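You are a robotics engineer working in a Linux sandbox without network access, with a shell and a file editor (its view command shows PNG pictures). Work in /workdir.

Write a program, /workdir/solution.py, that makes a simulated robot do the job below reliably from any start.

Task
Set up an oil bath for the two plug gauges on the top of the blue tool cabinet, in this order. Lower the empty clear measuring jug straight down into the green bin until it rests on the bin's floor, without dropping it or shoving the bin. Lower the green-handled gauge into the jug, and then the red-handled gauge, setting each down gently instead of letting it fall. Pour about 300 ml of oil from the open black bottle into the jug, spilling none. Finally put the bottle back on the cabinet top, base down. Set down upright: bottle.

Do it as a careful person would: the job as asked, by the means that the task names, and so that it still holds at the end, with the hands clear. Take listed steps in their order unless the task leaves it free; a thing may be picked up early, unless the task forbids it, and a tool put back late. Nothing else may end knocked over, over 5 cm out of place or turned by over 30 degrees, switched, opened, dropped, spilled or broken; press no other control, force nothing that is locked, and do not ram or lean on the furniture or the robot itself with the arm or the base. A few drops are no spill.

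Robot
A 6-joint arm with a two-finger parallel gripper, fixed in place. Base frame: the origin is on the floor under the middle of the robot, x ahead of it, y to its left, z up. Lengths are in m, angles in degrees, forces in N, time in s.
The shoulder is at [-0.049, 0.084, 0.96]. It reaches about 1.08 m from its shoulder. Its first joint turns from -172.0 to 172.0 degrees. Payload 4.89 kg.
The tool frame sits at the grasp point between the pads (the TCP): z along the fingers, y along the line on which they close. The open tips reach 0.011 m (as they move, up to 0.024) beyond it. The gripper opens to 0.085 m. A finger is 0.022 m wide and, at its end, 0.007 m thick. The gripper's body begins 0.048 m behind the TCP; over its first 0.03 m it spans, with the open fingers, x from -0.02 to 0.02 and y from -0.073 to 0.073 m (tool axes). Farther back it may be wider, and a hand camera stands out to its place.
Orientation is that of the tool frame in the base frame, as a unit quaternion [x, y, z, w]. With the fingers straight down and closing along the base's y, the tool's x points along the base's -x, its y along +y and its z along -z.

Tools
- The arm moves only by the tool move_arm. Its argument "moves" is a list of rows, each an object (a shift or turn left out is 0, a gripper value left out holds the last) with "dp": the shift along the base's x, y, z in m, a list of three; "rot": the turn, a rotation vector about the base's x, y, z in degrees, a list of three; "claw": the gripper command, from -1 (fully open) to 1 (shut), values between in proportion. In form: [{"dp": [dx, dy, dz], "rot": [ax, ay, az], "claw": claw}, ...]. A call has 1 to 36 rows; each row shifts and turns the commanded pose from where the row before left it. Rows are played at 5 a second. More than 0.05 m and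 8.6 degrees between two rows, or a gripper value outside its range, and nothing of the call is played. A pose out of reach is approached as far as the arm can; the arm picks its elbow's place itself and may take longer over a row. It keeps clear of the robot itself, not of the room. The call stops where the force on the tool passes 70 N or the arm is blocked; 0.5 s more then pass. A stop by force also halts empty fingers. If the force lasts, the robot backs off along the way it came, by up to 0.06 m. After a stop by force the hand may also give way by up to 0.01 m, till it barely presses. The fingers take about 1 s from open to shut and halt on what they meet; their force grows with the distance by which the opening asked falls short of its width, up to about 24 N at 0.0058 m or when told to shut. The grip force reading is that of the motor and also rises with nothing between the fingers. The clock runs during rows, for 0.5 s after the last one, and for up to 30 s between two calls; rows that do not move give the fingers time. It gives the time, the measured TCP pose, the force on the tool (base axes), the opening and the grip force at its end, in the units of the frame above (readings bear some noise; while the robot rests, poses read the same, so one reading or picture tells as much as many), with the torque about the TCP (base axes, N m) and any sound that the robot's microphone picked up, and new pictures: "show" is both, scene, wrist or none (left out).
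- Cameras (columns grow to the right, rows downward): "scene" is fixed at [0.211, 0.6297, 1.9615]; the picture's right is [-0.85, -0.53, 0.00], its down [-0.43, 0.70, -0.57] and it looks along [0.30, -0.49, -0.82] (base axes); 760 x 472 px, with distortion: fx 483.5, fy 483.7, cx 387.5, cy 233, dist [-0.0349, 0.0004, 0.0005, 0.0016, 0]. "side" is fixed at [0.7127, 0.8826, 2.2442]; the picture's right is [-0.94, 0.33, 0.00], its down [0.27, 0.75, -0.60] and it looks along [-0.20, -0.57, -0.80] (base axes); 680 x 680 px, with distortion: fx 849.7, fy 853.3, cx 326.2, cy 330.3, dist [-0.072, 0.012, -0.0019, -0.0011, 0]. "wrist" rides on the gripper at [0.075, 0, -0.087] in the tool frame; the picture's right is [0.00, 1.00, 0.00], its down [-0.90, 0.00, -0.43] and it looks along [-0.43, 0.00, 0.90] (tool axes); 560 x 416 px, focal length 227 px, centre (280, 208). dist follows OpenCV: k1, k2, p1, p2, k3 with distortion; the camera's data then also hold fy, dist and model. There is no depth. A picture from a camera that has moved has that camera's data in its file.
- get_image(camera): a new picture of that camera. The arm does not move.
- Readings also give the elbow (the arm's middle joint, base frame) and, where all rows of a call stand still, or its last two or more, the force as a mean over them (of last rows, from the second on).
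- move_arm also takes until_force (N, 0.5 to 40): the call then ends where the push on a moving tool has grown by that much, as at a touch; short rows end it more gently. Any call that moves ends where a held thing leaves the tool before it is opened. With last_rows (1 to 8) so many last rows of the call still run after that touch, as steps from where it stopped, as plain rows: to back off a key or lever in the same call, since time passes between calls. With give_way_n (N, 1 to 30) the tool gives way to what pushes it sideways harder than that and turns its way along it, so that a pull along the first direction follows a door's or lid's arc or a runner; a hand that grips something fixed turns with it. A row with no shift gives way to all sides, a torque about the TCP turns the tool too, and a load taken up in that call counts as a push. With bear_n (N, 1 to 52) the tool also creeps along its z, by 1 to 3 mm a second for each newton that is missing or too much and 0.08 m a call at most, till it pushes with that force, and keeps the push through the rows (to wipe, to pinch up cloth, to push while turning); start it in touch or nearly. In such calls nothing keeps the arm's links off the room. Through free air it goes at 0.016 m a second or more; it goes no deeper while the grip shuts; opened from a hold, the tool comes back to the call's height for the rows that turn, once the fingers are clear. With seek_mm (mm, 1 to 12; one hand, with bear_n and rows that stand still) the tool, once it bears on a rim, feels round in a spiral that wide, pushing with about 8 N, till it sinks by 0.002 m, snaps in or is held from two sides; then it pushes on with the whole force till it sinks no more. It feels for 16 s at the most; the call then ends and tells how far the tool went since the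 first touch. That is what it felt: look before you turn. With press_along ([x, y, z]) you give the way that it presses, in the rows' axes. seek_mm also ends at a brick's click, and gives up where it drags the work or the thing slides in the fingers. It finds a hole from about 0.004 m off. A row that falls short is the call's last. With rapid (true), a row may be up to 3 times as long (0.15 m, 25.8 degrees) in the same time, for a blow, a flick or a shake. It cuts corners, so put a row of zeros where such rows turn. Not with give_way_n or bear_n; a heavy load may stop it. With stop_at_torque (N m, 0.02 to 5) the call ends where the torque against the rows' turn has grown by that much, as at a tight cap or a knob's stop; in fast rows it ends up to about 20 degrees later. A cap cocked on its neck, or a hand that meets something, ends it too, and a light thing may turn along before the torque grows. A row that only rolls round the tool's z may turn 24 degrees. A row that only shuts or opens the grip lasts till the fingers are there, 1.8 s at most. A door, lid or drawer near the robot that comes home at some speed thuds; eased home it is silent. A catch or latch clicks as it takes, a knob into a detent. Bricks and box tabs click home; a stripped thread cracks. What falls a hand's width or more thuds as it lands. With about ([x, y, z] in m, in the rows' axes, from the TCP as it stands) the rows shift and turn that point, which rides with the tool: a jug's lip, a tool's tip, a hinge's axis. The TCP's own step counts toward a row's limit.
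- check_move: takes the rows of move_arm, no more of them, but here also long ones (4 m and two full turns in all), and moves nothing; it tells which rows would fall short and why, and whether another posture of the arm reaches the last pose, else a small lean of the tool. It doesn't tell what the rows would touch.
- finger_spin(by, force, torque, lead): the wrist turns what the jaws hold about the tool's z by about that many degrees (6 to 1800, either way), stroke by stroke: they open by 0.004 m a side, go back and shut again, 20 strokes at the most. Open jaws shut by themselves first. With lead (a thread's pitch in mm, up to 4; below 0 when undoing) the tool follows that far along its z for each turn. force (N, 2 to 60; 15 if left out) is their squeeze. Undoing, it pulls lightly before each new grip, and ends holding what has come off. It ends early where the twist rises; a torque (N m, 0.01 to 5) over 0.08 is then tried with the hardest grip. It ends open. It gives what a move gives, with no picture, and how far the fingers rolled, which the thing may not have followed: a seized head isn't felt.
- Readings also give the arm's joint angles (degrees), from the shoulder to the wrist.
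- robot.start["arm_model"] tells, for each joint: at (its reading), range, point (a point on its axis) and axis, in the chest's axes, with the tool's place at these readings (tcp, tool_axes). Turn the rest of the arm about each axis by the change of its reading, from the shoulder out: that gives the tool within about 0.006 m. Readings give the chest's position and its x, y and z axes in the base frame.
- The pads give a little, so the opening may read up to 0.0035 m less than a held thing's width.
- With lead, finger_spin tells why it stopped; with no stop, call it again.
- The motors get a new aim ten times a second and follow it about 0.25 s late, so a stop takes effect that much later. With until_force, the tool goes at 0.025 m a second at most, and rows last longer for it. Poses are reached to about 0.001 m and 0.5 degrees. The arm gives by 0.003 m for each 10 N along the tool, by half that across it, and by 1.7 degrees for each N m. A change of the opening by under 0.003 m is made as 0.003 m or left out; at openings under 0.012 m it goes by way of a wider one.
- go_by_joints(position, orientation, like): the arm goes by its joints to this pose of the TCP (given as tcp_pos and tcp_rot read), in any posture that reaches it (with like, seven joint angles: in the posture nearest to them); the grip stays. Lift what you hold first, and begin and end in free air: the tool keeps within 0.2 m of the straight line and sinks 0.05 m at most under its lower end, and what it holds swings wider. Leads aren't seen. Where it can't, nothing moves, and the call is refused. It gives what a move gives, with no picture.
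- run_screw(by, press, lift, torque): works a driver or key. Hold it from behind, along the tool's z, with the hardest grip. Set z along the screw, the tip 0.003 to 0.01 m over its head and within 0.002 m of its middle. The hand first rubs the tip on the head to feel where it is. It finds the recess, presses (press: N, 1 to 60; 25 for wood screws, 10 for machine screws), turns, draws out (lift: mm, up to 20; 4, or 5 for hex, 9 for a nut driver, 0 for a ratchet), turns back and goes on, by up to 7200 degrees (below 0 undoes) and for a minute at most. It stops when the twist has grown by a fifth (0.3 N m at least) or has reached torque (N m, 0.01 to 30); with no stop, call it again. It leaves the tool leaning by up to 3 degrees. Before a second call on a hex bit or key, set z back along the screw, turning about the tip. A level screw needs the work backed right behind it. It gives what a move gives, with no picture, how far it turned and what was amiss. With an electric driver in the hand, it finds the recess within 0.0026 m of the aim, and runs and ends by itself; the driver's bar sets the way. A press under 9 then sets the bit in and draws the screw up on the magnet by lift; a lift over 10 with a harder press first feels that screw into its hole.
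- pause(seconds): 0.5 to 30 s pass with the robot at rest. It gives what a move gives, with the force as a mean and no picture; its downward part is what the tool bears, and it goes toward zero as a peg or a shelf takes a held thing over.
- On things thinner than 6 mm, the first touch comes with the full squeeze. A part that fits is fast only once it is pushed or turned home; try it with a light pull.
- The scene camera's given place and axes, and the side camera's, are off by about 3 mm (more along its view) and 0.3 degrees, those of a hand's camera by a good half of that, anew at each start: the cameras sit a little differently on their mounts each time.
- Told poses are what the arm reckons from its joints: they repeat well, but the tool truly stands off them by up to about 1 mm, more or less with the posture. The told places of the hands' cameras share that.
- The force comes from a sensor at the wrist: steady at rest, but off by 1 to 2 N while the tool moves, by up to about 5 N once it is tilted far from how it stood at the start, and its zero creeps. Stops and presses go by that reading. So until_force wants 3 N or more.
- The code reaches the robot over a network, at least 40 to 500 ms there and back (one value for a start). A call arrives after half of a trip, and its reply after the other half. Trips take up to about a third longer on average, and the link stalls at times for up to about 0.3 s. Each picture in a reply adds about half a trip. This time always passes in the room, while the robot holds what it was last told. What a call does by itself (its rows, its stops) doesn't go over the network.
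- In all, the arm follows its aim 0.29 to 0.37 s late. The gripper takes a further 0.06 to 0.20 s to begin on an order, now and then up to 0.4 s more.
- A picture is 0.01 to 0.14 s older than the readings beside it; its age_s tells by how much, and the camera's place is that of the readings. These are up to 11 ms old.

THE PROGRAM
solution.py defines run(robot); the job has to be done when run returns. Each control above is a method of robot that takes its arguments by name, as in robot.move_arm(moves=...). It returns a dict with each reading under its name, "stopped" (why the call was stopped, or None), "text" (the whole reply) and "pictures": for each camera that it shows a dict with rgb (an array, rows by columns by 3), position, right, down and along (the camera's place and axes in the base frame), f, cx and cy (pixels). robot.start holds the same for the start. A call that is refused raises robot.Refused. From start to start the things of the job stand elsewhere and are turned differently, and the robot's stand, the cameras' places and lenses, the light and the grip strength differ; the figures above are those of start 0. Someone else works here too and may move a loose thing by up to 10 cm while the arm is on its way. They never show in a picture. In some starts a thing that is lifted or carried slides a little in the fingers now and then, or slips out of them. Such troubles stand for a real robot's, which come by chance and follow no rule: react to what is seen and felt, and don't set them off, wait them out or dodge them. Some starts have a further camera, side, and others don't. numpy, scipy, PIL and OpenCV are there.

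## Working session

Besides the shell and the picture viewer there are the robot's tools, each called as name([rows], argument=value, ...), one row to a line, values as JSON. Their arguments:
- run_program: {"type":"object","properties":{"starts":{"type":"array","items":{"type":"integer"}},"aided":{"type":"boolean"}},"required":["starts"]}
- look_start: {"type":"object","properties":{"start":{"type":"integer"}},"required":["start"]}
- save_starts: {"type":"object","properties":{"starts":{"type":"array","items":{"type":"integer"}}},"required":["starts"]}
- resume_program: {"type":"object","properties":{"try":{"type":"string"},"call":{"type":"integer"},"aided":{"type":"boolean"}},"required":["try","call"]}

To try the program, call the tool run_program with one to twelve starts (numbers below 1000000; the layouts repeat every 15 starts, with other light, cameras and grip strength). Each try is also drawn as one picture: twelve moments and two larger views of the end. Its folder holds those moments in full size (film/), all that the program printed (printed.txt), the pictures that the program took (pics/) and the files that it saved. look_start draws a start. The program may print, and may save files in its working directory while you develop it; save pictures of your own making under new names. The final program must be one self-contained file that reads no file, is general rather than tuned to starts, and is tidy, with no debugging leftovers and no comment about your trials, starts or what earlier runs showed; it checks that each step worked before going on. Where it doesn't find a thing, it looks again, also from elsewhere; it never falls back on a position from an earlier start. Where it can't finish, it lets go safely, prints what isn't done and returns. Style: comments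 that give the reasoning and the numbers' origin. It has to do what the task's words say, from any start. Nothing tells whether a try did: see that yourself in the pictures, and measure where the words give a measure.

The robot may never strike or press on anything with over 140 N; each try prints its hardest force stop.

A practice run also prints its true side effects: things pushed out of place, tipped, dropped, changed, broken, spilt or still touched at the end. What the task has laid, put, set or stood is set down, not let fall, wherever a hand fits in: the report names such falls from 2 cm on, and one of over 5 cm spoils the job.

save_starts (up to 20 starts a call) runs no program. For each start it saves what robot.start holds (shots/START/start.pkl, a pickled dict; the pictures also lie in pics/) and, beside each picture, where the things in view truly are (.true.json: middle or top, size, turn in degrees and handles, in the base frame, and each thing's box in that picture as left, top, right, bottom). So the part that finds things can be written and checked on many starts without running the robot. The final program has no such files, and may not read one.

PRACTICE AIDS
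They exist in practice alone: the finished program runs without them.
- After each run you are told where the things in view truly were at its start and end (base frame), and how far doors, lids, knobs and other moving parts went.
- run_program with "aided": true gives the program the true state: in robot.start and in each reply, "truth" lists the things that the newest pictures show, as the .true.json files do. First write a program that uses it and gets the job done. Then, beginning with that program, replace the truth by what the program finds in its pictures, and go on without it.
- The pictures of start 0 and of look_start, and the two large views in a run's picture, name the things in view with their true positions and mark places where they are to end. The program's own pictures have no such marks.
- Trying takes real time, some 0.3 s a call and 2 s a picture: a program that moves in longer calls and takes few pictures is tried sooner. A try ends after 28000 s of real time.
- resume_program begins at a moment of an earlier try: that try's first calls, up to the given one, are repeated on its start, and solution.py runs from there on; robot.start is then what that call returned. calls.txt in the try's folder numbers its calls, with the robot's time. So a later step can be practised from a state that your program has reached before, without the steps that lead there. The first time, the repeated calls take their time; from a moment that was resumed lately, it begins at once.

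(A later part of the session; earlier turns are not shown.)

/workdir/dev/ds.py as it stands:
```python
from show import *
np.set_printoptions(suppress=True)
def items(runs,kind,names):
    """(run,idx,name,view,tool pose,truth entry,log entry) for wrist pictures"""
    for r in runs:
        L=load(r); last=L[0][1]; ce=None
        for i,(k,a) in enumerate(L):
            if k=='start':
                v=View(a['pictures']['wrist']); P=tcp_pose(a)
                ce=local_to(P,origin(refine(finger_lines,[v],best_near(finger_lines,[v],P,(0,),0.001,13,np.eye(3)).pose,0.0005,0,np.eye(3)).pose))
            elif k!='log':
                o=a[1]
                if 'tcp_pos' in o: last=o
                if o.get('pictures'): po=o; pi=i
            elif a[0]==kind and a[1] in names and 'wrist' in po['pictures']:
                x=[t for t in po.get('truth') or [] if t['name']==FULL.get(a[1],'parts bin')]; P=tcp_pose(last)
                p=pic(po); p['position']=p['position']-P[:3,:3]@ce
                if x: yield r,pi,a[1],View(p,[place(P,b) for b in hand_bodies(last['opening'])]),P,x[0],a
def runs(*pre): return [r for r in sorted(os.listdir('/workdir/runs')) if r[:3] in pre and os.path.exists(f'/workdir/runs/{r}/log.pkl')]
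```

```bash
cd /workdir && cat src/30_arm.py
```

```text
# ---------------------------------------------------------------- the arm in the room

def tool_poses(aims):
    """Poses of the tool for aims (x, y, z, heading, pitch).

    The fingers point to `heading`, `pitch` below level, and close along a level line.  The camera
    is on top, so that at pitch 90 it is on the side that `heading` points to.
    """
    aims = np.asarray(aims, float)
    ahead, pitch = unit(aims[..., 3]), np.radians(aims[..., 4:])
    x, z = ahead * np.sin(pitch) + UP * np.cos(pitch), ahead * np.cos(pitch) - UP * np.sin(pitch)
    poses = np.zeros(aims.shape[:-1] + (4, 4))
    poses[..., :3, :] = np.stack([x, np.cross(z, x), z, aims[..., :3]], -1)
    poses[..., 3, 3] = 1
    return poses


def aim_of(pose):
    heading = bearing(pose[:3, 1]) + 90
    pitch = np.degrees(np.arctan2(-pose[2, 2], pose[:3, 2] @ unit(heading)))
    return np.array([*origin(pose), heading, pitch])


def raised(aim, height):
    return aim + (0, 0, height, 0, 0)


def backed(aim, distance):
    """The aim drawn back along the fingers."""
    return aim - (*(distance * tool_poses(aim)[:3, 2]), 0, 0)


def along(aims, step=0.02, turn=5.0):
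    """The path through aims, cut into short pieces."""
    path = [aims[0]]
    for a, b in zip(aims, aims[1:]):
        count = np.ceil(max(np.linalg.norm((b - a)[:3]) / step, np.hypot(*(b - a)[3:]) / turn, 1))
        path.extend(np.linspace(a, b, int(count) + 1)[1:])


def rows_through(poses):
    return [{'dp': (origin(b) - origin(a)).tolist(),
             'rot': Rotation.from_matrix(b[:3, :3] @ a[:3, :3].T).as_rotvec(degrees=True).tolist()}
            for a, b in zip(poses, poses[1:])]


def hand_spheres(opening):
    """The hand as spheres (x, y, z, r) in the tool's frame, after the maker's sizes."""
    h = opening / 2
    fingers = [(h + 0.005, 0.016 - 0.15 * opening, 0.012), (h + 0.008, -0.012, 0.014),
               (min(h + 0.02, 0.054), -0.036, 0.019), (0.05, -0.066, 0.022)]
    body = [(0, -0.075, 0.03), (0, -0.11, 0.042), (-0.035, -0.1, 0.026), (0.052, -0.112, 0.02),
            (0.081, -0.098, 0.022), (0, -0.15, 0.045), (0, -0.195, 0.05)]
    return np.array([(0, side * y, z, r) for y, z, r in fingers for side in (1, -1)]
                    + [(x, 0, z, r) for x, z, r in body])


def hand_bodies(opening):
    """Convex bodies round those parts of the hand that its own camera sees."""
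    h, tip = opening / 2, 0.026 - 0.15 * opening
    pad = [(h - 0.001, tip), (h + 0.012, tip), (h - 0.001, -0.03), (h + 0.03, -0.03)]
    links = [(h, -0.02), (h + 0.035, -0.02), (0.0, -0.07), (0.075, -0.07)]
    bodies = [[(x, side * y, z) for x in (-half, half) for y, z in outline]
              for half, outline in ((0.013, pad), (0.021, links)) for side in (1, -1)]
    return bodies + [np.vstack([ring(0.022, 0.035, -0.046, 12, 5), ring(0.039, 0.039, -0.075, 12)])]


def distance_to(solid, points):
    middle, length, width, radius, height = solid
    aside = np.hypot(np.maximum(abs(points[..., 0] - middle) - length, 0),
                     np.maximum(abs(points[..., 1]) - width, 0)) - radius
    return np.hypot(np.maximum(aside, 0), np.maximum(points[..., 2] - height, 0))


class Room:
    """Where the cabinet and the things on it were last seen."""

    CLUTTER = 0.024  # height of the ink pad, the bottle's cap and the cabinet's lip

    def __init__(self, cabinet):
        self.cabinet, self.things = cabinet, {}

    def distance(self, points, ignoring=()):
        p = local_to(self.cabinet, points)
        nearest = np.minimum(WALL - p[..., 0], np.hypot(np.maximum(p[..., 1] + SHELF, 0),
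                                                        np.maximum(-p[..., 0] - 0.26, 0)))
        if 'mat' not in ignoring:
            nearest = np.minimum(nearest, distance_to((0, *MAT, 0.015, self.CLUTTER), p))
        for name, pose in self.things.items():
            if name not in ignoring:
                p = local_to(pose, points)
                for solid in KINDS[name].solids:
                    nearest = np.minimum(nearest, distance_to(solid, p))
        return nearest


class Linkage:
    """The arm's joints in closed form, in the posture it starts in: elbow up, wrist down."""

    def __init__(self, start):
        model = start['arm_model']
        points, axes = np.array(model['point']), np.array(model['axis'])
        self.shoulder = points[0] + start['chest position']
        self.upper = np.linalg.norm(np.cross(points[3] - points[1], axes[1]))
        self.fore = np.linalg.norm(np.cross(points[4] - points[3], axes[1]))
        self.aside = (points[5] - points[0]) @ axes[1]
        self.wrist = abs((points[6] - points[5]) @ axes[5])
        self.hand = (np.array(model['tcp']) - points[5]) @ axes[6]
        # 6 degrees short of each stop; the third of the seven listed joints doesn't move.
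        self.limits = np.delete(model['range'], 2, 0) + (6, -6)

    def solve(self, poses):
        """For n poses: whether each is in reach, and the links as spheres (n, k, 4)."""
        x, z = poses[:, :3, 0], poses[:, :3, 2]
        centre = origin(poses) - self.hand * z - self.shoulder
        q1 = bearing(centre) - np.degrees(np.arcsin(
            (self.aside / np.hypot(centre[:, 0], centre[:, 1])).clip(0, 1)))
        ahead, left = unit(q1), unit(q1 + 90)
        fifth = np.cross(z, left)
        bent = np.linalg.norm(fifth, axis=1)  # near 0 the fourth and the sixth axis fall in line
        fifth /= np.maximum(bent, 1e-6)[:, None]
        wrist = centre - self.wrist * fifth - self.aside * left
        span = np.linalg.norm(wrist, axis=1)

        def from_vertical(v):
            return np.degrees(np.arctan2((v * ahead).sum(1), v[:, 2]))

        def facing(side, a, b):
            return np.degrees(np.arccos(((a * a + b * b - side * side) / (2 * a * b)).clip(-1, 1)))

        q2 = from_vertical(wrist) - facing(self.fore, self.upper, span)
        q3 = 180 - facing(span, self.upper, self.fore)
        q4 = wrap(q2 + q3 - from_vertical(fifth)) + 90
        q6 = np.degrees(np.arctan2((np.cross(x, fifth) * z).sum(1), -(x * fifth).sum(1)))
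        joints = np.stack([q1, q2, q3, q4, np.full_like(q1, 90), q6], 1)
        # Pointing across the forearm's end from this side, the hand meets the wrist.
        cramped = ((z * left).sum(1) < -0.86) & ((z * ahead).sum(1) > -0.2)
        in_reach = (((joints > self.limits[:, 0]) & (joints < self.limits[:, 1])).all(1)
                    & (q3 > 20) & (bent > 0.3) & ~cramped)
        elbow = self.upper * (ahead * np.sin(np.radians(q2))[:, None] + UP * np.cos(np.radians(q2))[:, None])
        offset = self.aside * left
        links = ([(0 * elbow, 0.08), (offset, 0.08)]
                 + [(offset + t * elbow, 0.06) for t in (0.2, 0.4, 0.6, 0.8, 1.0)]
                 + [(elbow + t * (wrist - elbow), 0.055 - 0.012 * t) for t in np.linspace(0, 0.8, 6)]
                 + [(wrist - 0.01 * left, 0.055), (wrist + offset / 2, 0.05), (wrist + offset, 0.058),
                    (centre - self.wrist * fifth / 2, 0.05), (centre, 0.058)])
        return in_reach, np.stack([np.c_[p + self.shoulder, np.full(len(p), r)] for p, r in links], 1)

    INNER_LINKS = 13  # so many of the spheres, from the shoulder out, can be met by the hand


    """Something went otherwise than planned; the step may be begun anew."""


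@dataclass
class Load:
    name: str
    grip: np.ndarray   # the thing's pose in the tool's frame
    width: float       # the opening that it was taken with


class Arm:
    """Moves the arm along paths that keep clear of the room, and knows what the hand holds."""

    OPEN = 0.085
    MARGIN = 0.03   # room wanted on the way; it covers the model's and the pictures' errors well
    TIGHT = 0.004   # the least room allowed, next to the thing being worked on

    def __init__(self, robot):
        self.robot, self.reading = robot, robot.start
        self.linkage = Linkage(robot.start)
        self.room = self.load = None
        self.camera_error = np.zeros(3)

    @property
    def pose(self):
        pose = np.eye(4)
        pose[:3] = np.c_[Rotation.from_quat(self.reading['tcp_rot']).as_matrix(), self.reading['tcp_pos']]
        return pose

    @property
    def aim(self):
        return aim_of(self.pose)

    @property
    def opening(self):
        return self.reading['opening']

    def spheres(self, aims, opening, load):
        """In reach or not, the links' spheres, and those of the hand with its load."""
        poses, hand = tool_poses(aims), hand_spheres(opening)
        if load:
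            shell = place(load.grip, KINDS[load.name].shell)
            hand = np.vstack([hand, np.c_[shell, np.zeros(len(shell))]])
        centres = hand[:, :3] @ poses[:, :3, :3].transpose(0, 2, 1) + origin(poses)[:, None]
        radii = np.broadcast_to(hand[:, 3:], centres.shape[:2] + (1,))
        return *self.linkage.solve(poses), np.concatenate([centres, radii], -1)

    def reach_and_room(self, aims, opening, load=None, ignoring=()):
        """For each aim: is it well within reach, and the room left to things and the arm itself."""
        in_reach, links, hand = self.spheres(np.array(aims), opening, load)
        both = np.concatenate([links, hand], 1)
        ignoring = (*ignoring, load.name) if load else ignoring
        room = (self.room.distance(both[..., :3], ignoring) - both[..., 3]).min(1)
        inner = links[:, None, :Linkage.INNER_LINKS]
        own = (np.linalg.norm(hand[:, :, None, :3] - inner[..., :3], axis=-1)
               - hand[:, :, None, 3] - inner[..., 3]).min((1, 2))
        return in_reach, np.minimum(room, own)

    def clearance(self, *pose_and_load):
        """As above in one figure for each aim: its room, or -1 if it isn't well within reach."""
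        return np.where(*self.reach_and_room(*pose_and_load), -1.0)

    def headroom(self, aims):
        """How far hand and load are above the tallest thing, wherever that has been moved to."""
        hand = self.spheres(np.array(aims), self.opening, self.load)[2]
        tallest = JUG_H if self.load and self.load.name == 'bottle' else BOTTLE_H
        return (hand[..., 2] - hand[..., 3]).min(1) - TOP - tallest

    def route(self, goal, then=()):
        """The cheapest of a few ways to the goal: straight, over the top, or by the middle."""
        start, ways = self.aim, []
        end = np.array([*goal[:3], start[3] + wrap(goal[3] - start[3]), goal[4]])
        other_way_round = end - (0, 0, 0, np.copysign(360, end[3] - start[3]), 0)
        for end in (end, other_way_round):
            ways.append([start, end])
            for height in TOP + np.array([0.2, 0.28, 0.37]):
                up, down = (raised(aim, max(height - aim[2], 0)) for aim in (start, end))
                ways += [[start, up, down, end]]
                if min(start[4], end[4]) < 38:
                    # A level hand is cramped at some headings; dipped a little, it gets past them.
                    ways += [[start, up, *[np.r_[aim[:4], max(aim[4], 38)] for aim in (up, down)], down, end]]
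                for x, y in ((-0.04, 0.0), (-0.04, 0.2), (0.06, 0.1)):
                    hub = place(self.room.cabinet, (x, y, height - TOP))
                    ways += [[start, up, np.r_[hub, start[3:]], np.r_[hub, end[3:]], down, end],
                             [start, np.r_[hub, (start[3:] + end[3:]) / 2], end]]
        clear = []
        for way in ways:
            path = along(way)
            steps = np.diff(path, axis=0)
            cost = np.linalg.norm(steps * (1, 1, 1, 0.002, 0.002), axis=1).sum()
            in_reach, room = self.reach_and_room(path, self.opening, self.load)
            low = (self.MARGIN - self.headroom(path)).clip(0, 0.1)
            # Tight places cost extra, as do the edge of reach and sweeping low over the mat.
            cost += 4 * (self.MARGIN - room).clip(0).sum() + 0.5 * (~in_reach).sum()
            cost += 40 * low[1:] @ np.hypot(*steps.T[:2])
            # Straight up is the way out of any tight place.
            rising = np.cumprod(abs(path - start)[:, [0, 1, 3, 4]].max(1) < 1e-6) > 0
            if (rising | (room > self.TIGHT)).all():
                clear.append((cost, way))
        for _, way in sorted(clear, key=lambda entry: entry[0])[:6]:
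            # The robot's own check knows its shape better than the spheres do.
            onward = [aim + (0, 0, 0, way[-1][3] - goal[3], 0) for aim in then]
            rows = rows_through(tool_poses(along(way + onward, 0.2, 30)))
            if len(rows) <= 36 and 'every row is in reach' in self.robot.check_move(moves=rows)['text']:
                return way
        return None

    def call(self, control, **arguments):
        self.reading = control(**arguments)
        # Fingers that shut further than the pads can give have lost what they held.
        if self.load and self.opening < self.load.width - 0.007:
            name, self.load = self.load.name, None
            raise Again(f'the {NAMES[name]} slipped out of the fingers')
        return self.reading

    def follow(self, aims, step=0.035, turn=7.0, **options):
        """Go through aims, step and turn a row.  True if the move was stopped on the way."""
        start = self.aim
        start[3] = aims[0][3] + wrap(start[3] - aims[0][3])
        poses = list(tool_poses(along([start, *aims], step, turn)[1:]))
        while poses:
            part, poses = [self.pose, *poses[:36]], poses[36:]
            if self.call(self.robot.move_arm, moves=rows_through(part), **options)['stopped']:
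                return True
        return False

    def move(self, *aims, **options):
        """A move through free air."""
        stopped = self.follow(aims, **options)
        if stopped or np.linalg.norm(self.aim[:3] - aims[-1][:3]) > 0.01:
            raise Again(f"the arm didn't get to its aim ({self.reading['stopped'] or 'fell short'})")

    def way_to(self, goal):
        way = self.route(goal)
        if way is None:
            raise Again('no clear way was found')
        return way

    def travel(self, goal):
        self.move(*self.way_to(goal))

    def feel_to(self, aim, step=0.005):
        """A slow move that ends at a touch, 4 N being the least that the sensor tells safely."""
        return self.follow([aim], step, 2.0, until_force=4)

    def set_opening(self, width):
        claw = float(np.clip(1 - 2 * width / self.OPEN, -1, 1))
        self.call(self.robot.move_arm, moves=[{'claw': claw}, {}])

    def calibrate_camera(self):
        """The hand's camera sits up to 4 mm off its told place; the open fingers show how."""
        view = View(self.robot.get_image(camera='wrist')['pictures']['wrist'])
        rough = best_near(finger_lines, [view], self.pose, (0,), 0.001, 13, np.eye(3))
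        fit = refine(finger_lines, [view], rough.pose, 0.0005, 0, np.eye(3))
        LOG('camera', local_to(self.pose, origin(fit.pose)), fit.quality)
        if fit.quality > 0.4:
            self.camera_error = local_to(self.pose, origin(fit.pose))

    def wrist_view(self):
        picture = dict(self.robot.get_image(camera='wrist')['pictures']['wrist'])
        picture['position'] = picture['position'] - self.pose[:3, :3] @ self.camera_error
        return View(picture, [place(self.pose, body) for body in hand_bodies(self.opening)])

    def scene_view(self):
        _, links, hand = self.spheres(self.aim[None], self.opening, self.load)
        view = View(self.robot.get_image(camera='scene')['pictures']['scene'])
        disc = ring(1, 1, 0, 12) @ view.axes
        for *centre, radius in np.vstack([links[0], hand[0]]):
            view.hide(centre + (radius + 0.02) * disc)
        return view


NAMES = {'bin': 'green bin', 'jug': 'measuring jug', 'bottle': 'oil bottle', 'stamp': 'rubber stamp',
         'green': 'green gauge', 'red': 'red gauge'}
```

```bash
cd /workdir && sed -n 1,300p src/40_job.py
```

```text
# ---------------------------------------------------------------- the job

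@dataclass
class Hold:
    """A way to take a thing."""
    aim: tuple         # the tool's aim in the thing's frame
    opening: float     # the fingers' opening on the way in and out
    width: float       # the opening that they read when they hold it
    standoff: float    # from so far back along the fingers the way in is straight
    turns: tuple = (0,)  # turns about the vertical that leave the thing as it is

    def on(self, pose):
        return aim_of(pose @ tool_poses(self.aim))


# The jug is taken by the top of its handle, best with the camera over the jug so that it shows.
JUG_HOLDS = [Hold((0.088, 0, 0.122, heading, pitch), 0.045, 0.022, 0.06)
             for heading in (180, 0) for pitch in (90, 80, 100)]
# A gauge is taken by its very top, with the hand leaning: in the jug the fingers' wide links
# then pass the rim near its middle although the gauge stands off it.
GAUGE_HOLDS = [Hold((0, 0, GAUGE_H + 0.003, 0, pitch), 0.04, 0.019, 0.055, tuple(range(0, 360, 15)))
               for pitch in (110, 102)]
# For pouring, the bottle is taken across its thickness, as near to the middle of its weight as
# the palm lets; pitch 20 keeps the wrist over the clutter.
BODY_HOLDS = [Hold((-0.023, 0, 0.1, 0, 20), 0.085, 0.057, 0.06, (0, 180))]
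NECK_HOLDS = [Hold((0, 0, BOTTLE_H + 0.004, 0, 90), 0.06, 0.033, 0.05, (0, 180))]

GAUGE_OFFSET = 0.023   # from the jug's axis: 8 mm between the two plugs, 7 mm to the wall
WANTED_ML = 300
GAUGES_ML = 63         # what the two gauges displace
N_PER_ML = 0.87e-3 * 9.81  # motor oil has 0.87 g/ml


class Meter:
    """Adds up the oil poured from the fall of the held weight.

    The sensor's error changes with each move but is steady at rest, so only changes within a rest
    are counted.  The flow jumps at each tilt and then dies away; that curve, fitted to the
    readings, gives what ran between the tilt and the first of them.
    """

    DECAY = 3.0  # the time in which the flow of this thick oil falls to 1/e

    def __init__(self):
        self.poured = self.flow = self.time = self.tilted_at = self.before = 0.0
        self.rest = []

    def tilted(self, reading):
        # A move's reading comes 0.5 s after its last row, which the arm follows 0.3 s late.
        self.tilted_at = reading['time_s'] - 0.4
        self.poured += self.flow * self.DECAY * (1 - np.exp((self.time - self.tilted_at) / self.DECAY))
        self.before, self.flow, self.rest = self.poured, 0.0, []

    def read(self, reading):
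        self.time = reading['time_s'] - 0.5  # the middle of the second that the mean covers
        self.rest.append((np.exp((self.tilted_at - self.time) / self.DECAY),
                          reading['mean force'][2] / N_PER_ML))
        if len(self.rest) < 3:
            return
        left, ml = np.array(self.rest).T
        # The readings scatter by 2 ml, which must not add up while nothing flows yet.
        if self.before or ml[-1] - ml[0] > 7:
            early, late = (max(-np.polyfit(left[part], ml[part], 1)[0], 0)
                           for part in (slice(3), slice(-3, None)))
            self.poured = self.before + early * (1 - left[0]) + ml[-1] - ml[0]
            self.flow = late * left[-1] / self.DECAY

    @property
    def promised(self):
        """What will have run out by the time that the bottle can be tilted back."""
        return self.poured + 1.1 * self.flow


class Job:

    def __init__(self, robot):
        self.arm = Arm(robot)
        self.room = self.things = None
        self.taken = None   # the hold in use and where its thing stood
        self.spot = None    # where the bottle is to be stood to get at it
        self.misses = 0     # failed set-downs of the thing now held
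        self.meter = Meter()

    # ------------------------------------------------------------ finding things

    def find_the_cabinet(self):
        arm = self.arm
        views = [arm.scene_view()]
        for swing in (0, -60, 0, 60):
            fit = find_cabinet(views)
            if fit.quality > 0.25:
                self.room = arm.room = Room(fit.pose)
                self.things = self.room.things
                return
            arm.move(np.r_[arm.linkage.shoulder + 0.4 * unit(swing) + 0.4 * UP, swing + 180, 105])
            views = [arm.scene_view(), arm.wrist_view()]
        raise Trouble('the blue tool cabinet was not found')

    def views_of_the_mat(self, back):
        views, cabinet = [], self.room.cabinet
        for y in (0.18, 0.0, -0.16):
            self.arm.travel(np.r_[place(cabinet, (-back, y, 0.39)), yaw_of(cabinet) + 180, 98])
            views.append(self.view_past_load())
        return views

    def search_the_mat(self, names):
        """Look the whole top over, from further back too if need be.  Gives the names not found."""
        for back in (0.14, 0.2):
            views = self.views_of_the_mat(back)
            self.room.cabinet = refine(cabinet_lines, views, self.room.cabinet, 0.008, 1.5).pose
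            for name in names:
                fit = search(KINDS[name], views, cells_near(self.room.cabinet, 3, 5))
                if fit.quality >= KINDS[name].least:
                    self.things[name] = fit.pose
                    names = [other for other in names if other != name]
            if not names:
                break
        return names

    def survey(self):
        self.arm.set_opening(Arm.OPEN)
        self.arm.calibrate_camera()
        self.find_the_cabinet()
        missing = [NAMES[name] for name in self.search_the_mat(list(KINDS)) if name != 'stamp']
        if missing:
            raise Trouble('not found: ' + ', '.join(missing))

    def sight(self, name, views, turn=2.0):
        """The thing's pose in these views, sought up to 0.15 m around its last one, or None."""
        kind, last = KINDS[name], self.things[name]
        same = refine(kind.model, views, last, 0.003, min(turn, kind.turn))
        other = search(kind, views, cells_near(last, 2, 2))
        LOG('sight', name, same, other, last)
        # Most often it hasn't moved: another place has to fit clearly better, and at the old
        # one a fainter match will do.
        if other.total > 1.15 * same.total and (turn or apart(other.pose, same.pose) > 0.01):
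            same = other
        least = kind.least * (0.6 if apart(same.pose, last) < 0.008 else 1)
        return same.pose if same.quality >= least else None

    def view_from_above(self, name, side, nearest=0.3):
        """Bring the camera about 0.3 m from the thing, to one side of it or the other."""
        arm, load = self.arm, self.arm.load
        pitch = arm.aim[4] if load else 98
        # Where the thing is to be in the picture: above the fingers, and beside a held bottle.
        gaze = np.array((-0.6, 0.85 * side, 1) if pitch < 45 else (-0.22, 0.15 * side, 1))
        headings = list(yaw_of(self.room.cabinet) + 180 + np.array((0, 30, -30, 60, -60, 90, -90, 120, -120)))
        if load:
            headings.sort(key=lambda heading: abs(wrap(heading - arm.aim[3])))
        for distance in np.arange(nearest, 0.6, 0.04):
            eye = (0.075, 0, -0.087) + distance * gaze / np.linalg.norm(gaze)
            for heading in headings:
                aim = np.array([0, 0, 0, heading, pitch])
                aim[:3] = place(self.things[name], (0, 0, 0.09)) - place(tool_poses(aim), eye)
                roomy = min(arm.headroom([aim]), arm.clearance([aim], arm.opening, load)) > 0.02
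                way = roomy and arm.route(aim)
                if way:
                    arm.move(*way)
                    return [self.view_past_load()]
        return []

    def view_past_load(self):
        view, load = self.arm.wrist_view(), self.arm.load
        if load:
            self.see_grip(view)
            if load.name == 'bottle':
                for piece in BOTTLE_PIECES:
                    view.hide(place(self.arm.pose @ load.grip, piece * (1.05, 1.1, 1)))
        return view

    def find(self, name, *neighbours):
        """Find a thing anew from above; a second view settles it if it isn't where it was."""
        views = []
        for side in (1, -1):
            views += self.view_from_above(name, side)
            pose = self.sight(name, views) if views else None
            if pose is not None:
                moved, self.things[name] = apart(pose, self.things[name]) > 0.012, pose
                if not moved or side < 0:
                    break
        else:
            # The bottle can't be carried with the camera looking down.
            if self.holds_bottle() or self.search_the_mat([name]):
                raise Again(f'the {NAMES[name]} was not found')
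        for neighbour in neighbours:
            pose = self.sight(neighbour, views) if views else None
            if pose is not None:
                self.things[neighbour] = pose
        return views

    def holds_bottle(self):
        return bool(self.arm.load) and self.arm.load.name == 'bottle'

    def confirm(self, name, view, strict=True):
        """Refine a thing's pose from close by, or break off if it is no longer there.

        A look that isn't strict is taken in passing, and may well not show the thing.
        """
        # Only the bottle shows its yaw better from close by than from above.
        pose, last = self.sight(name, [view], turn=2.0 if name == 'bottle' else 0.0), self.things[name]
        moved = pose is not None and (apart(pose, last) > 0.015 or abs(wrap(yaw_of(pose) - yaw_of(last))) > 8)
        if moved:
            self.things[name] = pose
        elif strict and pose is not None:
            # Seen end-on, the bottle's distance is up to 8 mm out: the look from above counts too.
            self.things[name] = shifted(pose, (origin(last) - origin(pose)) / 2 * (name == 'bottle'))
        if moved or (strict and pose is None):
            raise Again(f'the {NAMES[name]} is not where it was')

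    def check_tall_things(self, but):
        """Before going down among them, see that the bottle and the bin stand where they did."""
        view = self.arm.scene_view()
        for name in ('bottle', 'bin'):
            if name != but:
                pose = self.sight(name, [view])
                # The scene camera's own error comes to 0.02 m on the mat.
                if pose is not None and apart(pose, self.things[name]) > 0.025:
                    aim, last = self.arm.aim, self.things[name]
                    self.find(name)
                    if apart(self.things[name], last) > 0.012:
                        raise Again(f'the {NAMES[name]} has been moved')
                    self.arm.travel(aim)

    def see_grip(self, view):
        """Measure how the held thing sits in the fingers, as it may have slid or turned."""
        tool, load = self.arm.pose, self.arm.load
        held = tool @ np.linalg.inv(tool_poses(self.taken[0].aim))
        pose, quality = fit_in_hand(KINDS[load.name].model, view, tool, held)
        LOG('grip', load.name, pose, quality, held)
        if quality > 0.2:
            load.grip = np.linalg.inv(tool) @ pose

    # ------------------------------------------------------------ taking and setting down

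    def room_for(self, hold, pose, name, inside=()):
        """The hand's clearance on its way in to a thing that stands at pose, and out with it."""
        at = hold.on(pose)
        before = backed(at, hold.standoff)
        way = along([raised(before, 0.04), before, at, raised(at, 0.18 if inside else 0.04)])
        return self.arm.clearance(way, hold.opening, None, (name, *inside)).min()

    def choose(self, name, holds, later=None):
        """The roomiest way to take a thing, as (room, hold, the thing's pose turned to suit it)."""
        pose, ways = self.things[name], []
        inside = ('bin', 'jug') if origin(pose)[2] > TOP + FLOOR / 2 else ()
        for rank, hold in enumerate(holds):
            room_later = later(hold) if later else np.inf
            for turn in hold.turns:
                spun = turned(pose, UP, turn, origin(pose))
                room = min(self.room_for(hold, spun, name, inside), room_later)
                twist = abs(wrap(hold.on(spun)[3] - yaw_of(self.room.cabinet) - 180))
                ways.append((min(room, 0.02) - 0.002 * rank - 0.00002 * twist, room, hold, spun))
        return max(ways, key=lambda way: way[0])[1:]

    def approach(self, name, goal):
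        """Among the things the hand goes by feel and looks every 0.1 m, as they may be moved."""
        arm = self.arm
        path = along(arm.way_to(goal), 0.035, 7.0)
        low = max(len(path) - np.cumprod(arm.headroom(path)[::-1] < 0).sum(), 1)
        arm.move(*path[:low])
        for i in range(low, len(path), 3):
            self.confirm(name, arm.wrist_view(), strict=False)
            # The hand may still be turning, which by itself shifts the force reading by up to 5 N.
            if arm.follow(path[i:i + 3], 0.005, 2.0, until_force=7):
                arm.move(path[i - 1], step=0.01)
                raise Again(f'the hand met something on its way to the {NAMES[name]}')

    def pick_up(self, name, holds, later=None):
        arm = self.arm
        room, hold, self.things[name] = self.choose(name, holds, later)
        if room < Arm.TIGHT:
            raise Again(f'the hand has no room at the {NAMES[name]}')
        arm.set_opening(hold.opening)
        self.approach(name, backed(hold.on(self.things[name]), hold.standoff))
        self.confirm(name, arm.wrist_view())
        pose = self.things[name]
        at, before = hold.on(pose), backed(hold.on(pose), hold.standoff)
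        if not (arm.feel_to(before) or arm.feel_to(at)):
            arm.set_opening(0)
        if abs(arm.opening - hold.width) > 0.005:
            arm.set_opening(hold.opening)
            arm.move(before, step=0.01)
            raise Again(f'the fingers missed the {NAMES[name]}')
        arm.load = Load(name, np.linalg.inv(tool_poses(hold.aim)), arm.opening)
        self.taken = hold, pose
        arm.move(raised(at, 0.04), step=0.01)
        self.see_grip(arm.wrist_view())

    def aim_to_put(self, pose):
        """The aim that brings the held thing to pose; it undoes a turn in the fingers."""
        return aim_of(pose @ np.linalg.inv(self.arm.load.grip))

    def set_down(self, spots, height, into=None, release=None):
        """Lower the held thing from `height` until it is felt to rest, and let go.

        It goes to the first of spots that the arm can get to.  They are poses in the frame of the
        thing that it goes into, if any.
        """
        arm, name, hold = self.arm, self.arm.load.name, self.taken[0]
```

```bash
cd /workdir && sed -n 300,580p src/40_job.py; cat dev/wrap.py
```

```text
        arm, name, hold = self.arm, self.arm.load.name, self.taken[0]

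        def target():
            return self.things[into] @ spot if into else spot

        for spot in spots:
            aim = self.aim_to_put(target())
            way = arm.route(raised(aim, height), then=[aim])
            if way:
                break
        else:
            raise Again(f'no clear way was found for the {NAMES[name]}')
        arm.move(*way)
        self.check_tall_things(but=name)
        view = self.view_past_load()
        if into:
            self.confirm(into, view)
        aim = self.aim_to_put(target())
        above = raised(aim, height)
        touched = arm.feel_to(above) or arm.feel_to(raised(aim, 0.025))
        if not touched:
            self.see_grip(arm.wrist_view())
            aim = self.aim_to_put(target())
            touched = arm.feel_to(raised(aim, 0.02)) or arm.feel_to(raised(aim, -0.012), step=0.002)
        LOG('touch', name, touched, arm.aim - aim, arm.reading['ft_force'])
        # An unseen slide brings the touch a little early; the other gauge's plug, by 0.025 m.
        if not touched or arm.aim[2] > aim[2] + 0.016:
            arm.move(above, step=0.015)
            self.misses += 1
            raise Again(f'the {NAMES[name]} did not come to rest at the right height')
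        self.things[name], arm.load, self.misses = target(), None, 0
        arm.set_opening(release or hold.opening)
        LOG('released', name, arm.reading['ft_force'])
        arm.move(raised(arm.aim, 0.07) if into else backed(arm.aim, hold.standoff), step=0.01)

    def let_go(self):
        """Give up safely: stand what is held where it was taken, or else where the hand is."""
        arm = self.arm
        if arm.load:
            try:
                self.set_down([self.taken[1]], 0.05)
            except Again:
                if arm.load:
                    arm.feel_to(self.aim_to_put(upright((*origin(arm.pose @ arm.load.grip)[:2], TOP - 0.02),
                                                        yaw_of(arm.pose @ arm.load.grip))))
                    arm.load = None
                    arm.set_opening(self.taken[0].opening)
                    arm.move(backed(arm.aim, self.taken[0].standoff), step=0.01)
        if self.room:
            arm.move(raised(arm.aim, max(Arm.MARGIN - arm.headroom([arm.aim])[0], 0)))

    # ------------------------------------------------------------ the steps

    def roomiest(self, hold, spots, name, into):
        """The spots as (the hand's room there, spot), best first; earlier ones win a near tie."""
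        rooms = [min(self.room_for(hold, self.things[into] @ spot, name, ('bin', 'jug', 'green')), 0.025)
                 for spot in spots]
        return [(rooms[i], spots[i]) for i in np.argsort(0.001 * np.arange(len(spots)) - rooms)]

    def jug_is_in_bin(self):
        x, y, _ = local_to(self.things['bin'], origin(self.things['jug']))
        return abs(x) < BIN[0] - JUG_FOOT_R and abs(y) < BIN[1] - JUG_FOOT_R

    def jug_into_bin(self):
        # Spout and handle lie along the bin, so the jug's axis stands 0.015 m off its middle.
        spots = [upright(FLOOR * UP - 0.015 * unit(yaw), yaw) for yaw in (0, 180)]
        if not self.arm.load:
            self.find('jug')
            if self.jug_is_in_bin():
                return
            self.pick_up('jug', JUG_HOLDS, lambda hold: self.roomiest(hold, spots, 'jug', 'bin')[0][0])
        self.find('bin')
        self.set_down([spot for room, spot in self.roomiest(self.taken[0], spots, 'jug', 'bin')
                       if room > Arm.TIGHT], BIN[2] + 0.03, 'bin', release=0.04)
        self.find('jug', 'bin')
        if not self.jug_is_in_bin():
            raise Again('the jug is not in the bin')

    def gauge_is_in_jug(self, name):
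        return apart(self.things[name], self.things['jug']) < JUG_FOOT_R - 0.01

    def gauge_spots(self, name):
        """Places in the jug, each turned so that the leaning hand is over the jug's middle."""
        if name == 'green':
            # Best across the jug: the fingers' links then lie toward the spout, where it is widest.
            yaws = [side + turn for turn in (0, 15, -15, 30, -30, 45, -45, 60, -60, 90) for side in (90, 270)]
        else:
            to_green = bearing(local_to(self.things['jug'], origin(self.things['green'])))
            yaws = [to_green + turn for turn in (0, 10, -10, 20, -20)]
        # If it caught on the other plug it goes further out; the sloping wall guides it down.
        offset = GAUGE_OFFSET + 0.003 * min(self.misses, 2) * (name == 'red')
        return [upright(FLOOR * UP - offset * unit(yaw), yaw) for yaw in yaws]

    def gauge_into_jug(self, name):
        def choices(hold):
            spots = self.gauge_spots(name)
            if name == 'green':
                # The place opposite has to be within reach for the red one.
                spots = [spot for spot in spots if self.roomiest(
                    hold, [upright(np.zeros(3), 180) @ spot], name, 'jug')[0][0] > 0.01] or spots
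            return self.roomiest(hold, spots, name, 'jug')

        if not self.arm.load:
            self.find(name)
            if self.gauge_is_in_jug(name):
                return
            self.pick_up(name, GAUGE_HOLDS, lambda hold: choices(hold)[0][0])
        self.find('jug', 'bin', *['green'] * (name == 'red'))
        self.set_down([spot for room, spot in choices(self.taken[0]) if room > Arm.TIGHT],
                      JUG_H + 0.025, 'jug', release=0.027)
        self.confirm(name, self.arm.wrist_view())

    def make_room_for_bottle(self):
        """Where the hand can't get at the bottle's side, stand it elsewhere by its neck first."""
        views = self.views_of_the_mat(0.14)
        for view in views:
            for name, pose in self.things.items():
                for middle, length, width, radius, height in KINDS[name].solids:
                    view.hide(place(pose, np.vstack([ring(length + radius, width + radius, z, 12, 4)
                                                     for z in (0, height)]) + (middle, 0, 0)))
        is_bare = bare_mat(views, self.room.cabinet)
        foot = np.vstack([ring(a, a / 2, 0, 16, 5) for a in (0.02, 0.04, 0.06)])
        spots = [upright(place(self.room.cabinet, (x, y, 0)), yaw) for x in np.arange(-0.16, 0.17, 0.02)
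                 for y in np.arange(-0.26, 0.27, 0.02) for yaw in range(0, 360, 15)]
        for spot in sorted(spots, key=lambda spot: apart(spot, self.things['bottle'])):
            if is_bare(place(spot, foot)) and self.room_for(BODY_HOLDS[0], spot, 'bottle') > 0.02 and \
                    self.room.distance(place(spot, BOTTLE_SHELL), ('bottle', 'mat')).min() > 0.025:
                room, end = max((self.room_for(NECK_HOLDS[0], end, 'bottle'), turn) for turn in (0, 180)
                                for end in (turned(spot, UP, turn, origin(spot)),))
                if room > 0.02:
                    return turned(spot, UP, end, origin(spot))
        raise Again('there is no free place for the bottle')

    def take_bottle(self):
        if not self.arm.load:
            self.find('bottle')
            if self.choose('bottle', BODY_HOLDS)[0] < 0.01:
                self.spot = self.make_room_for_bottle()
                self.find('bottle')
                self.pick_up('bottle', NECK_HOLDS)
        if self.arm.load and self.taken[0] in NECK_HOLDS:
            self.set_down([self.spot], 0.05)
            self.find('bottle')
        if not self.arm.load:
            self.pick_up('bottle', BODY_HOLDS)

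    def pouring_pose(self, heading, tilt):
        """The tilted bottle with its lip 0.02 m short of the jug's axis, as low as is safe."""
        pose = turned(upright(np.zeros(3), heading), unit(heading + 90), tilt, np.zeros(3))
        lip = origin(self.things['jug']) + JUG_H * UP - 0.02 * unit(heading)
        pose = shifted(pose, lip - place(pose, (NECK_R, 0, BOTTLE_H)))
        lifts = np.arange(0.02, 0.26, 0.005)
        room = self.room.distance(place(pose, BOTTLE_SHELL) + lifts[:, None, None] * UP, ('bottle',))
        # 0.018 m leaves room for a slide in the fingers.
        blocked = np.flatnonzero(room.min(1) < 0.018)
        return shifted(pose, lifts[min(blocked[-1] + 1, len(lifts) - 1) if len(blocked) else 0] * UP)

    def pouring_heading(self):
        def merit(heading):
            aims = [self.aim_to_put(self.pouring_pose(heading, tilt)) for tilt in (0, 25, 50, 65, 80, 105)]
            for aim in aims:
                aim[3] = heading
            room = self.arm.clearance(along(aims), self.arm.opening, self.arm.load).min()
            hand = self.arm.clearance(along(aims), self.arm.opening, None, ('bottle',)).min()
            return (min(room, 0.012) * 5 + min(hand, 0.04) - 0.1 * aims[3][2]
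                    - 0.00005 * abs(wrap(heading - self.arm.aim[3]))), room, heading, aims

        for _, room, heading, aims in sorted(map(merit, range(0, 360, 15)), reverse=True):
            if room > Arm.TIGHT and self.arm.route(aims[0], aims[1:]):
                return heading
        raise Again('there is no room to pour')

    def pour(self):
        arm, meter = self.arm, self.meter
        self.take_bottle()
        self.find('jug', 'bin')
        heading = self.pouring_heading()

        def tilt_to(*tilts, turn=3.0):
            aims = [self.aim_to_put(self.pouring_pose(heading, tilt)) for tilt in tilts]
            for aim in aims:
                aim[3] = heading + wrap(aim[3] - heading)
            arm.move(*aims, turn=turn, step=0.02)

        arm.travel(self.aim_to_put(self.pouring_pose(heading, 0)))
        self.check_tall_things(but='bottle')
        self.see_grip(arm.wrist_view())
        tilt = 44  # even a full bottle doesn't run yet
        tilt_to(15, 30, tilt)
        meter.tilted(arm.reading)
        try:
            while True:
                while len(meter.rest) < 3 or (meter.flow > 4.5 and meter.promised < WANTED_ML - 5):
                    meter.read(arm.call(arm.robot.pause, seconds=0.5))
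                LOG('meter', tilt, meter.poured, meter.flow, len(meter.rest))
                if meter.promised >= WANTED_ML - 10:
                    break
                if meter.poured == 0:
                    self.see_grip(arm.wrist_view())
                # Each degree lets out about 19 ml; 4 at a time keep the stream thin.
                further = tilt + np.clip((WANTED_ML - meter.poured) / 19, 1.5, 4)
                aim = self.aim_to_put(self.pouring_pose(heading, further))
                if further > 120 or arm.reach_and_room([aim], arm.opening, arm.load)[1] < Arm.TIGHT:
                    break
                tilt = further
                tilt_to(tilt)
                meter.tilted(arm.reading)
        finally:
            if arm.load:
                # A quick tilt back cuts the stream; the last drops fall while the lip is still there.
                tilt_to(tilt - 12, turn=6)
                meter.tilted(arm.reading)
                arm.call(arm.robot.pause, seconds=2)
                tilt_to(*np.linspace(tilt - 12, 0, 6)[1:])

    def oil_seen(self):
        """The oil in the jug by its level, in ml, or None if the level doesn't show."""
        # Slanting views from opposite sides, so that an error in the jug's place cancels.
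        views = self.view_from_above('jug', 5) + self.view_from_above('jug', -5)
        jug = self.sight('jug', views) if views else None
        if jug is None:
            return None
        heights, levels = np.arange(0.01, 0.09, 0.0005), []
        for view in views:
            totals, seen = np.array([match(oil_model(height), [view], jug, np.zeros((1, 3)), 0.001)
                                     for height in heights])[..., 0].T
            quality = totals / np.maximum(seen, 20)
            LOG('level', heights[quality.argmax()], quality.max(), self.meter.poured)
            if quality.max() > 0.2:
                levels.append(heights[quality.argmax()])
        return np.interp(np.mean(levels), *JUG_MARKS) - GAUGES_ML if len(levels) == 2 else None

    def oil_into_jug(self):
        if self.meter.poured < WANTED_ML - 25:
            self.pour()

    def bottle_back(self):
        if self.arm.load:
            self.set_down([self.taken[1]], 0.05)
            self.find('bottle')

    def check_oil(self):
        """The level is good to about 25 ml, so it overrules the weighing only if far lower."""
        seen = self.oil_seen()
        print(f'Oil weighed out: {self.meter.poured:.0f} ml; by its level:',
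              'not seen' if seen is None else f'{seen:.0f} ml')
        if seen is not None and seen < self.meter.poured - 60:
            self.meter.poured = seen


def run(robot):
    job = Job(robot)
    steps = [('finding the things', job.survey),
             ('lowering the jug into the bin', job.jug_into_bin),
             ('lowering the green gauge into the jug', lambda: job.gauge_into_jug('green')),
             ('lowering the red gauge into the jug', lambda: job.gauge_into_jug('red')),
             ('pouring the oil', job.oil_into_jug),
             ('putting the bottle back', job.bottle_back),
             ('checking the oil', job.check_oil),
             ('topping up the oil', job.oil_into_jug),
             ('putting the bottle back', job.bottle_back)]
    for done, (what, step) in enumerate(steps):
        for attempt in range(5):
            try:
                step()
                break
            except Again as why:
                print(f'{what}: {why}; trying again')
        else:
            job.let_go()
            print('Not done: ' + '; '.join(what for what, _ in steps[done:]))
            return
    print(f'Done, with about {job.meter.poured:.0f} ml of oil in the jug.')


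# ---- development wrapper
import pickle, traceback, time
_LOG = []
def LOG(*a): _LOG.append(('log', a))
class _Proxy:
    def __init__(s, r): s.r = r; s.start = r.start; s.Refused = r.Refused; _LOG.append(('start', dict(r.start)))
    def __getattr__(s, n):
        f = getattr(s.r, n)
        def g(**k):
            o = f(**k); d = dict(o)
            if d.get('pictures'):
                d['pictures'] = {c: {**p, 'rgb': cv2.imencode('.png', p['rgb'])[1]} for c, p in d['pictures'].items()}
            _LOG.append((n, (k, d))); return o
        return g
_run = run
def run(robot):
    try: _run(_Proxy(robot))
    except Exception: traceback.print_exc()
    finally:
        out = [(n, tuple(vars(x) if isinstance(x, Fit) else x for x in a)) if n == 'log' else (n, a) for n, a in _LOG]
        pickle.dump(out, open('log.pkl', 'wb'))
```

```bash
cd /workdir && ls; ls -d */ | head -30; cat dev/common.py dev/calls.py dev/state.py; ls tries 2>/dev/null | tail -15
```

```text
dev
pics
runs
shots
solution.py
src
start0
dev/
pics/
runs/
shots/
src/
start0/
import sys,os,pickle,json,glob,time,numpy as np,cv2
sys.path.insert(0,'/workdir/dev')
def LOG(*a): pass
for f in sorted(glob.glob('/workdir/src/*.py')): exec(compile(open(f).read(),f,'exec'))
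def truth_spots(things):
    S={}
    for t in things:
        n=t['name']; c=t.get('centre') or t.get('top'); y=t.get('yaw',0); z=t.get('foot_top_z',[TOP])[0]
        if n=='measuring jug': p=np.array(c)-0.015*unit(y); S['jug']=upright((p[0],p[1],z),y)
        for nm,k,dy in (('parts bin','bin',-90),('motor oil bottle','bottle',0),('green plug gauge','green',0),('red plug gauge','red',0),('tool cabinet top','cabinet',90),('rubber stamp','stamp',0),('ink pad','pad',0),('lid','lid',0)):
            if n==nm: S[k]=upright((c[0],c[1],z),y+dy)
    return S
def shot_truth(s):
    S={}
    for f in glob.glob(f'/workdir/shots/{s}/pics/*.true.json'): S.update(truth_spots(json.load(open(f))['things']))
    return S
PER={'jug':360,'bin':360,'bottle':180,'green':1,'red':1,'cabinet':360,'stamp':1}
def err(k,p,t):
    d=(origin(p)-origin(t))*1e3; P=PER[k]
    return '%s(%+.1f %+.1f %+.1f)'%(k[:3],d[0],d[1],(yaw_of(p)-yaw_of(t)+P/2)%P-P/2)
def overlay(pic,view,items,sc=2):
    im=cv2.resize(pic['rgb'],None,fx=sc,fy=sc,interpolation=cv2.INTER_CUBIC); im=(255*(im/255.)**0.7).astype(np.uint8)
    for model,sp in items:
        for pts,n,*_ in model(view,sp):
            for p,nn in zip(view.project(pts),n):
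                q=((p+.5)*sc-.5).clip(-9999,9999); cv2.line(im,tuple(map(int,np.round(q))),tuple(map(int,np.round(q+nn*2))),(255,0,255),1)
    return im
def tcp_pose(o):
    P=np.eye(4); P[:3,:3]=Rotation.from_quat(o['tcp_rot']).as_matrix(); P[:3,3]=o['tcp_pos']; return P
from show import *
np.set_printoptions(suppress=True)
r=sys.argv[1]; a0=int(sys.argv[2]); a1=int(sys.argv[3]) if len(sys.argv)>3 else 10**6
L=load(r); n=0
for i,(k,a) in enumerate(L):
    if k in('start','log'): continue
    n+=1; kw,o=a
    if a0<=n<=a1:
        if k=='check_move': print(n,k,o['text'][:90]); continue
        if k=='get_image': print(n,f'[{i}]',k,kw['camera']); continue
        print(n,f'[{i}]',k,len(kw.get('moves',())),'uf' if kw.get('until_force') else '',o.get('time_s'),np.round(aim_of(tcp_pose(o)),3),'J',o.get('joint angles'),'op',o['opening'],'F',o['ft_force'],o['stopped'] or '', o['text'][:int(os.environ.get('TX',0))])
from ds import *
def state(r,upto=10**6):
    L=load(r); T=dict(shot_truth(int(r.split('start')[1])%15)); n=0; last=L[0][1]
    for k,a in L[1:]:
        if k=='log': continue
        n+=1
        if n>upto: break
        T.update(truth_spots(a[1].get('truth') or []))
        if 'tcp_pos' in a[1]: last=a[1]
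    class Rb:
        start=L[0][1]
        def check_move(s,moves): return {'text':'every row is in reach'}
    J=Job(Rb()); J.room=J.arm.room=Room(T['cabinet']); J.things=J.room.things
    J.things.update({k:T[k] for k in KINDS if k in T}); J.arm.reading=last
    return J
```

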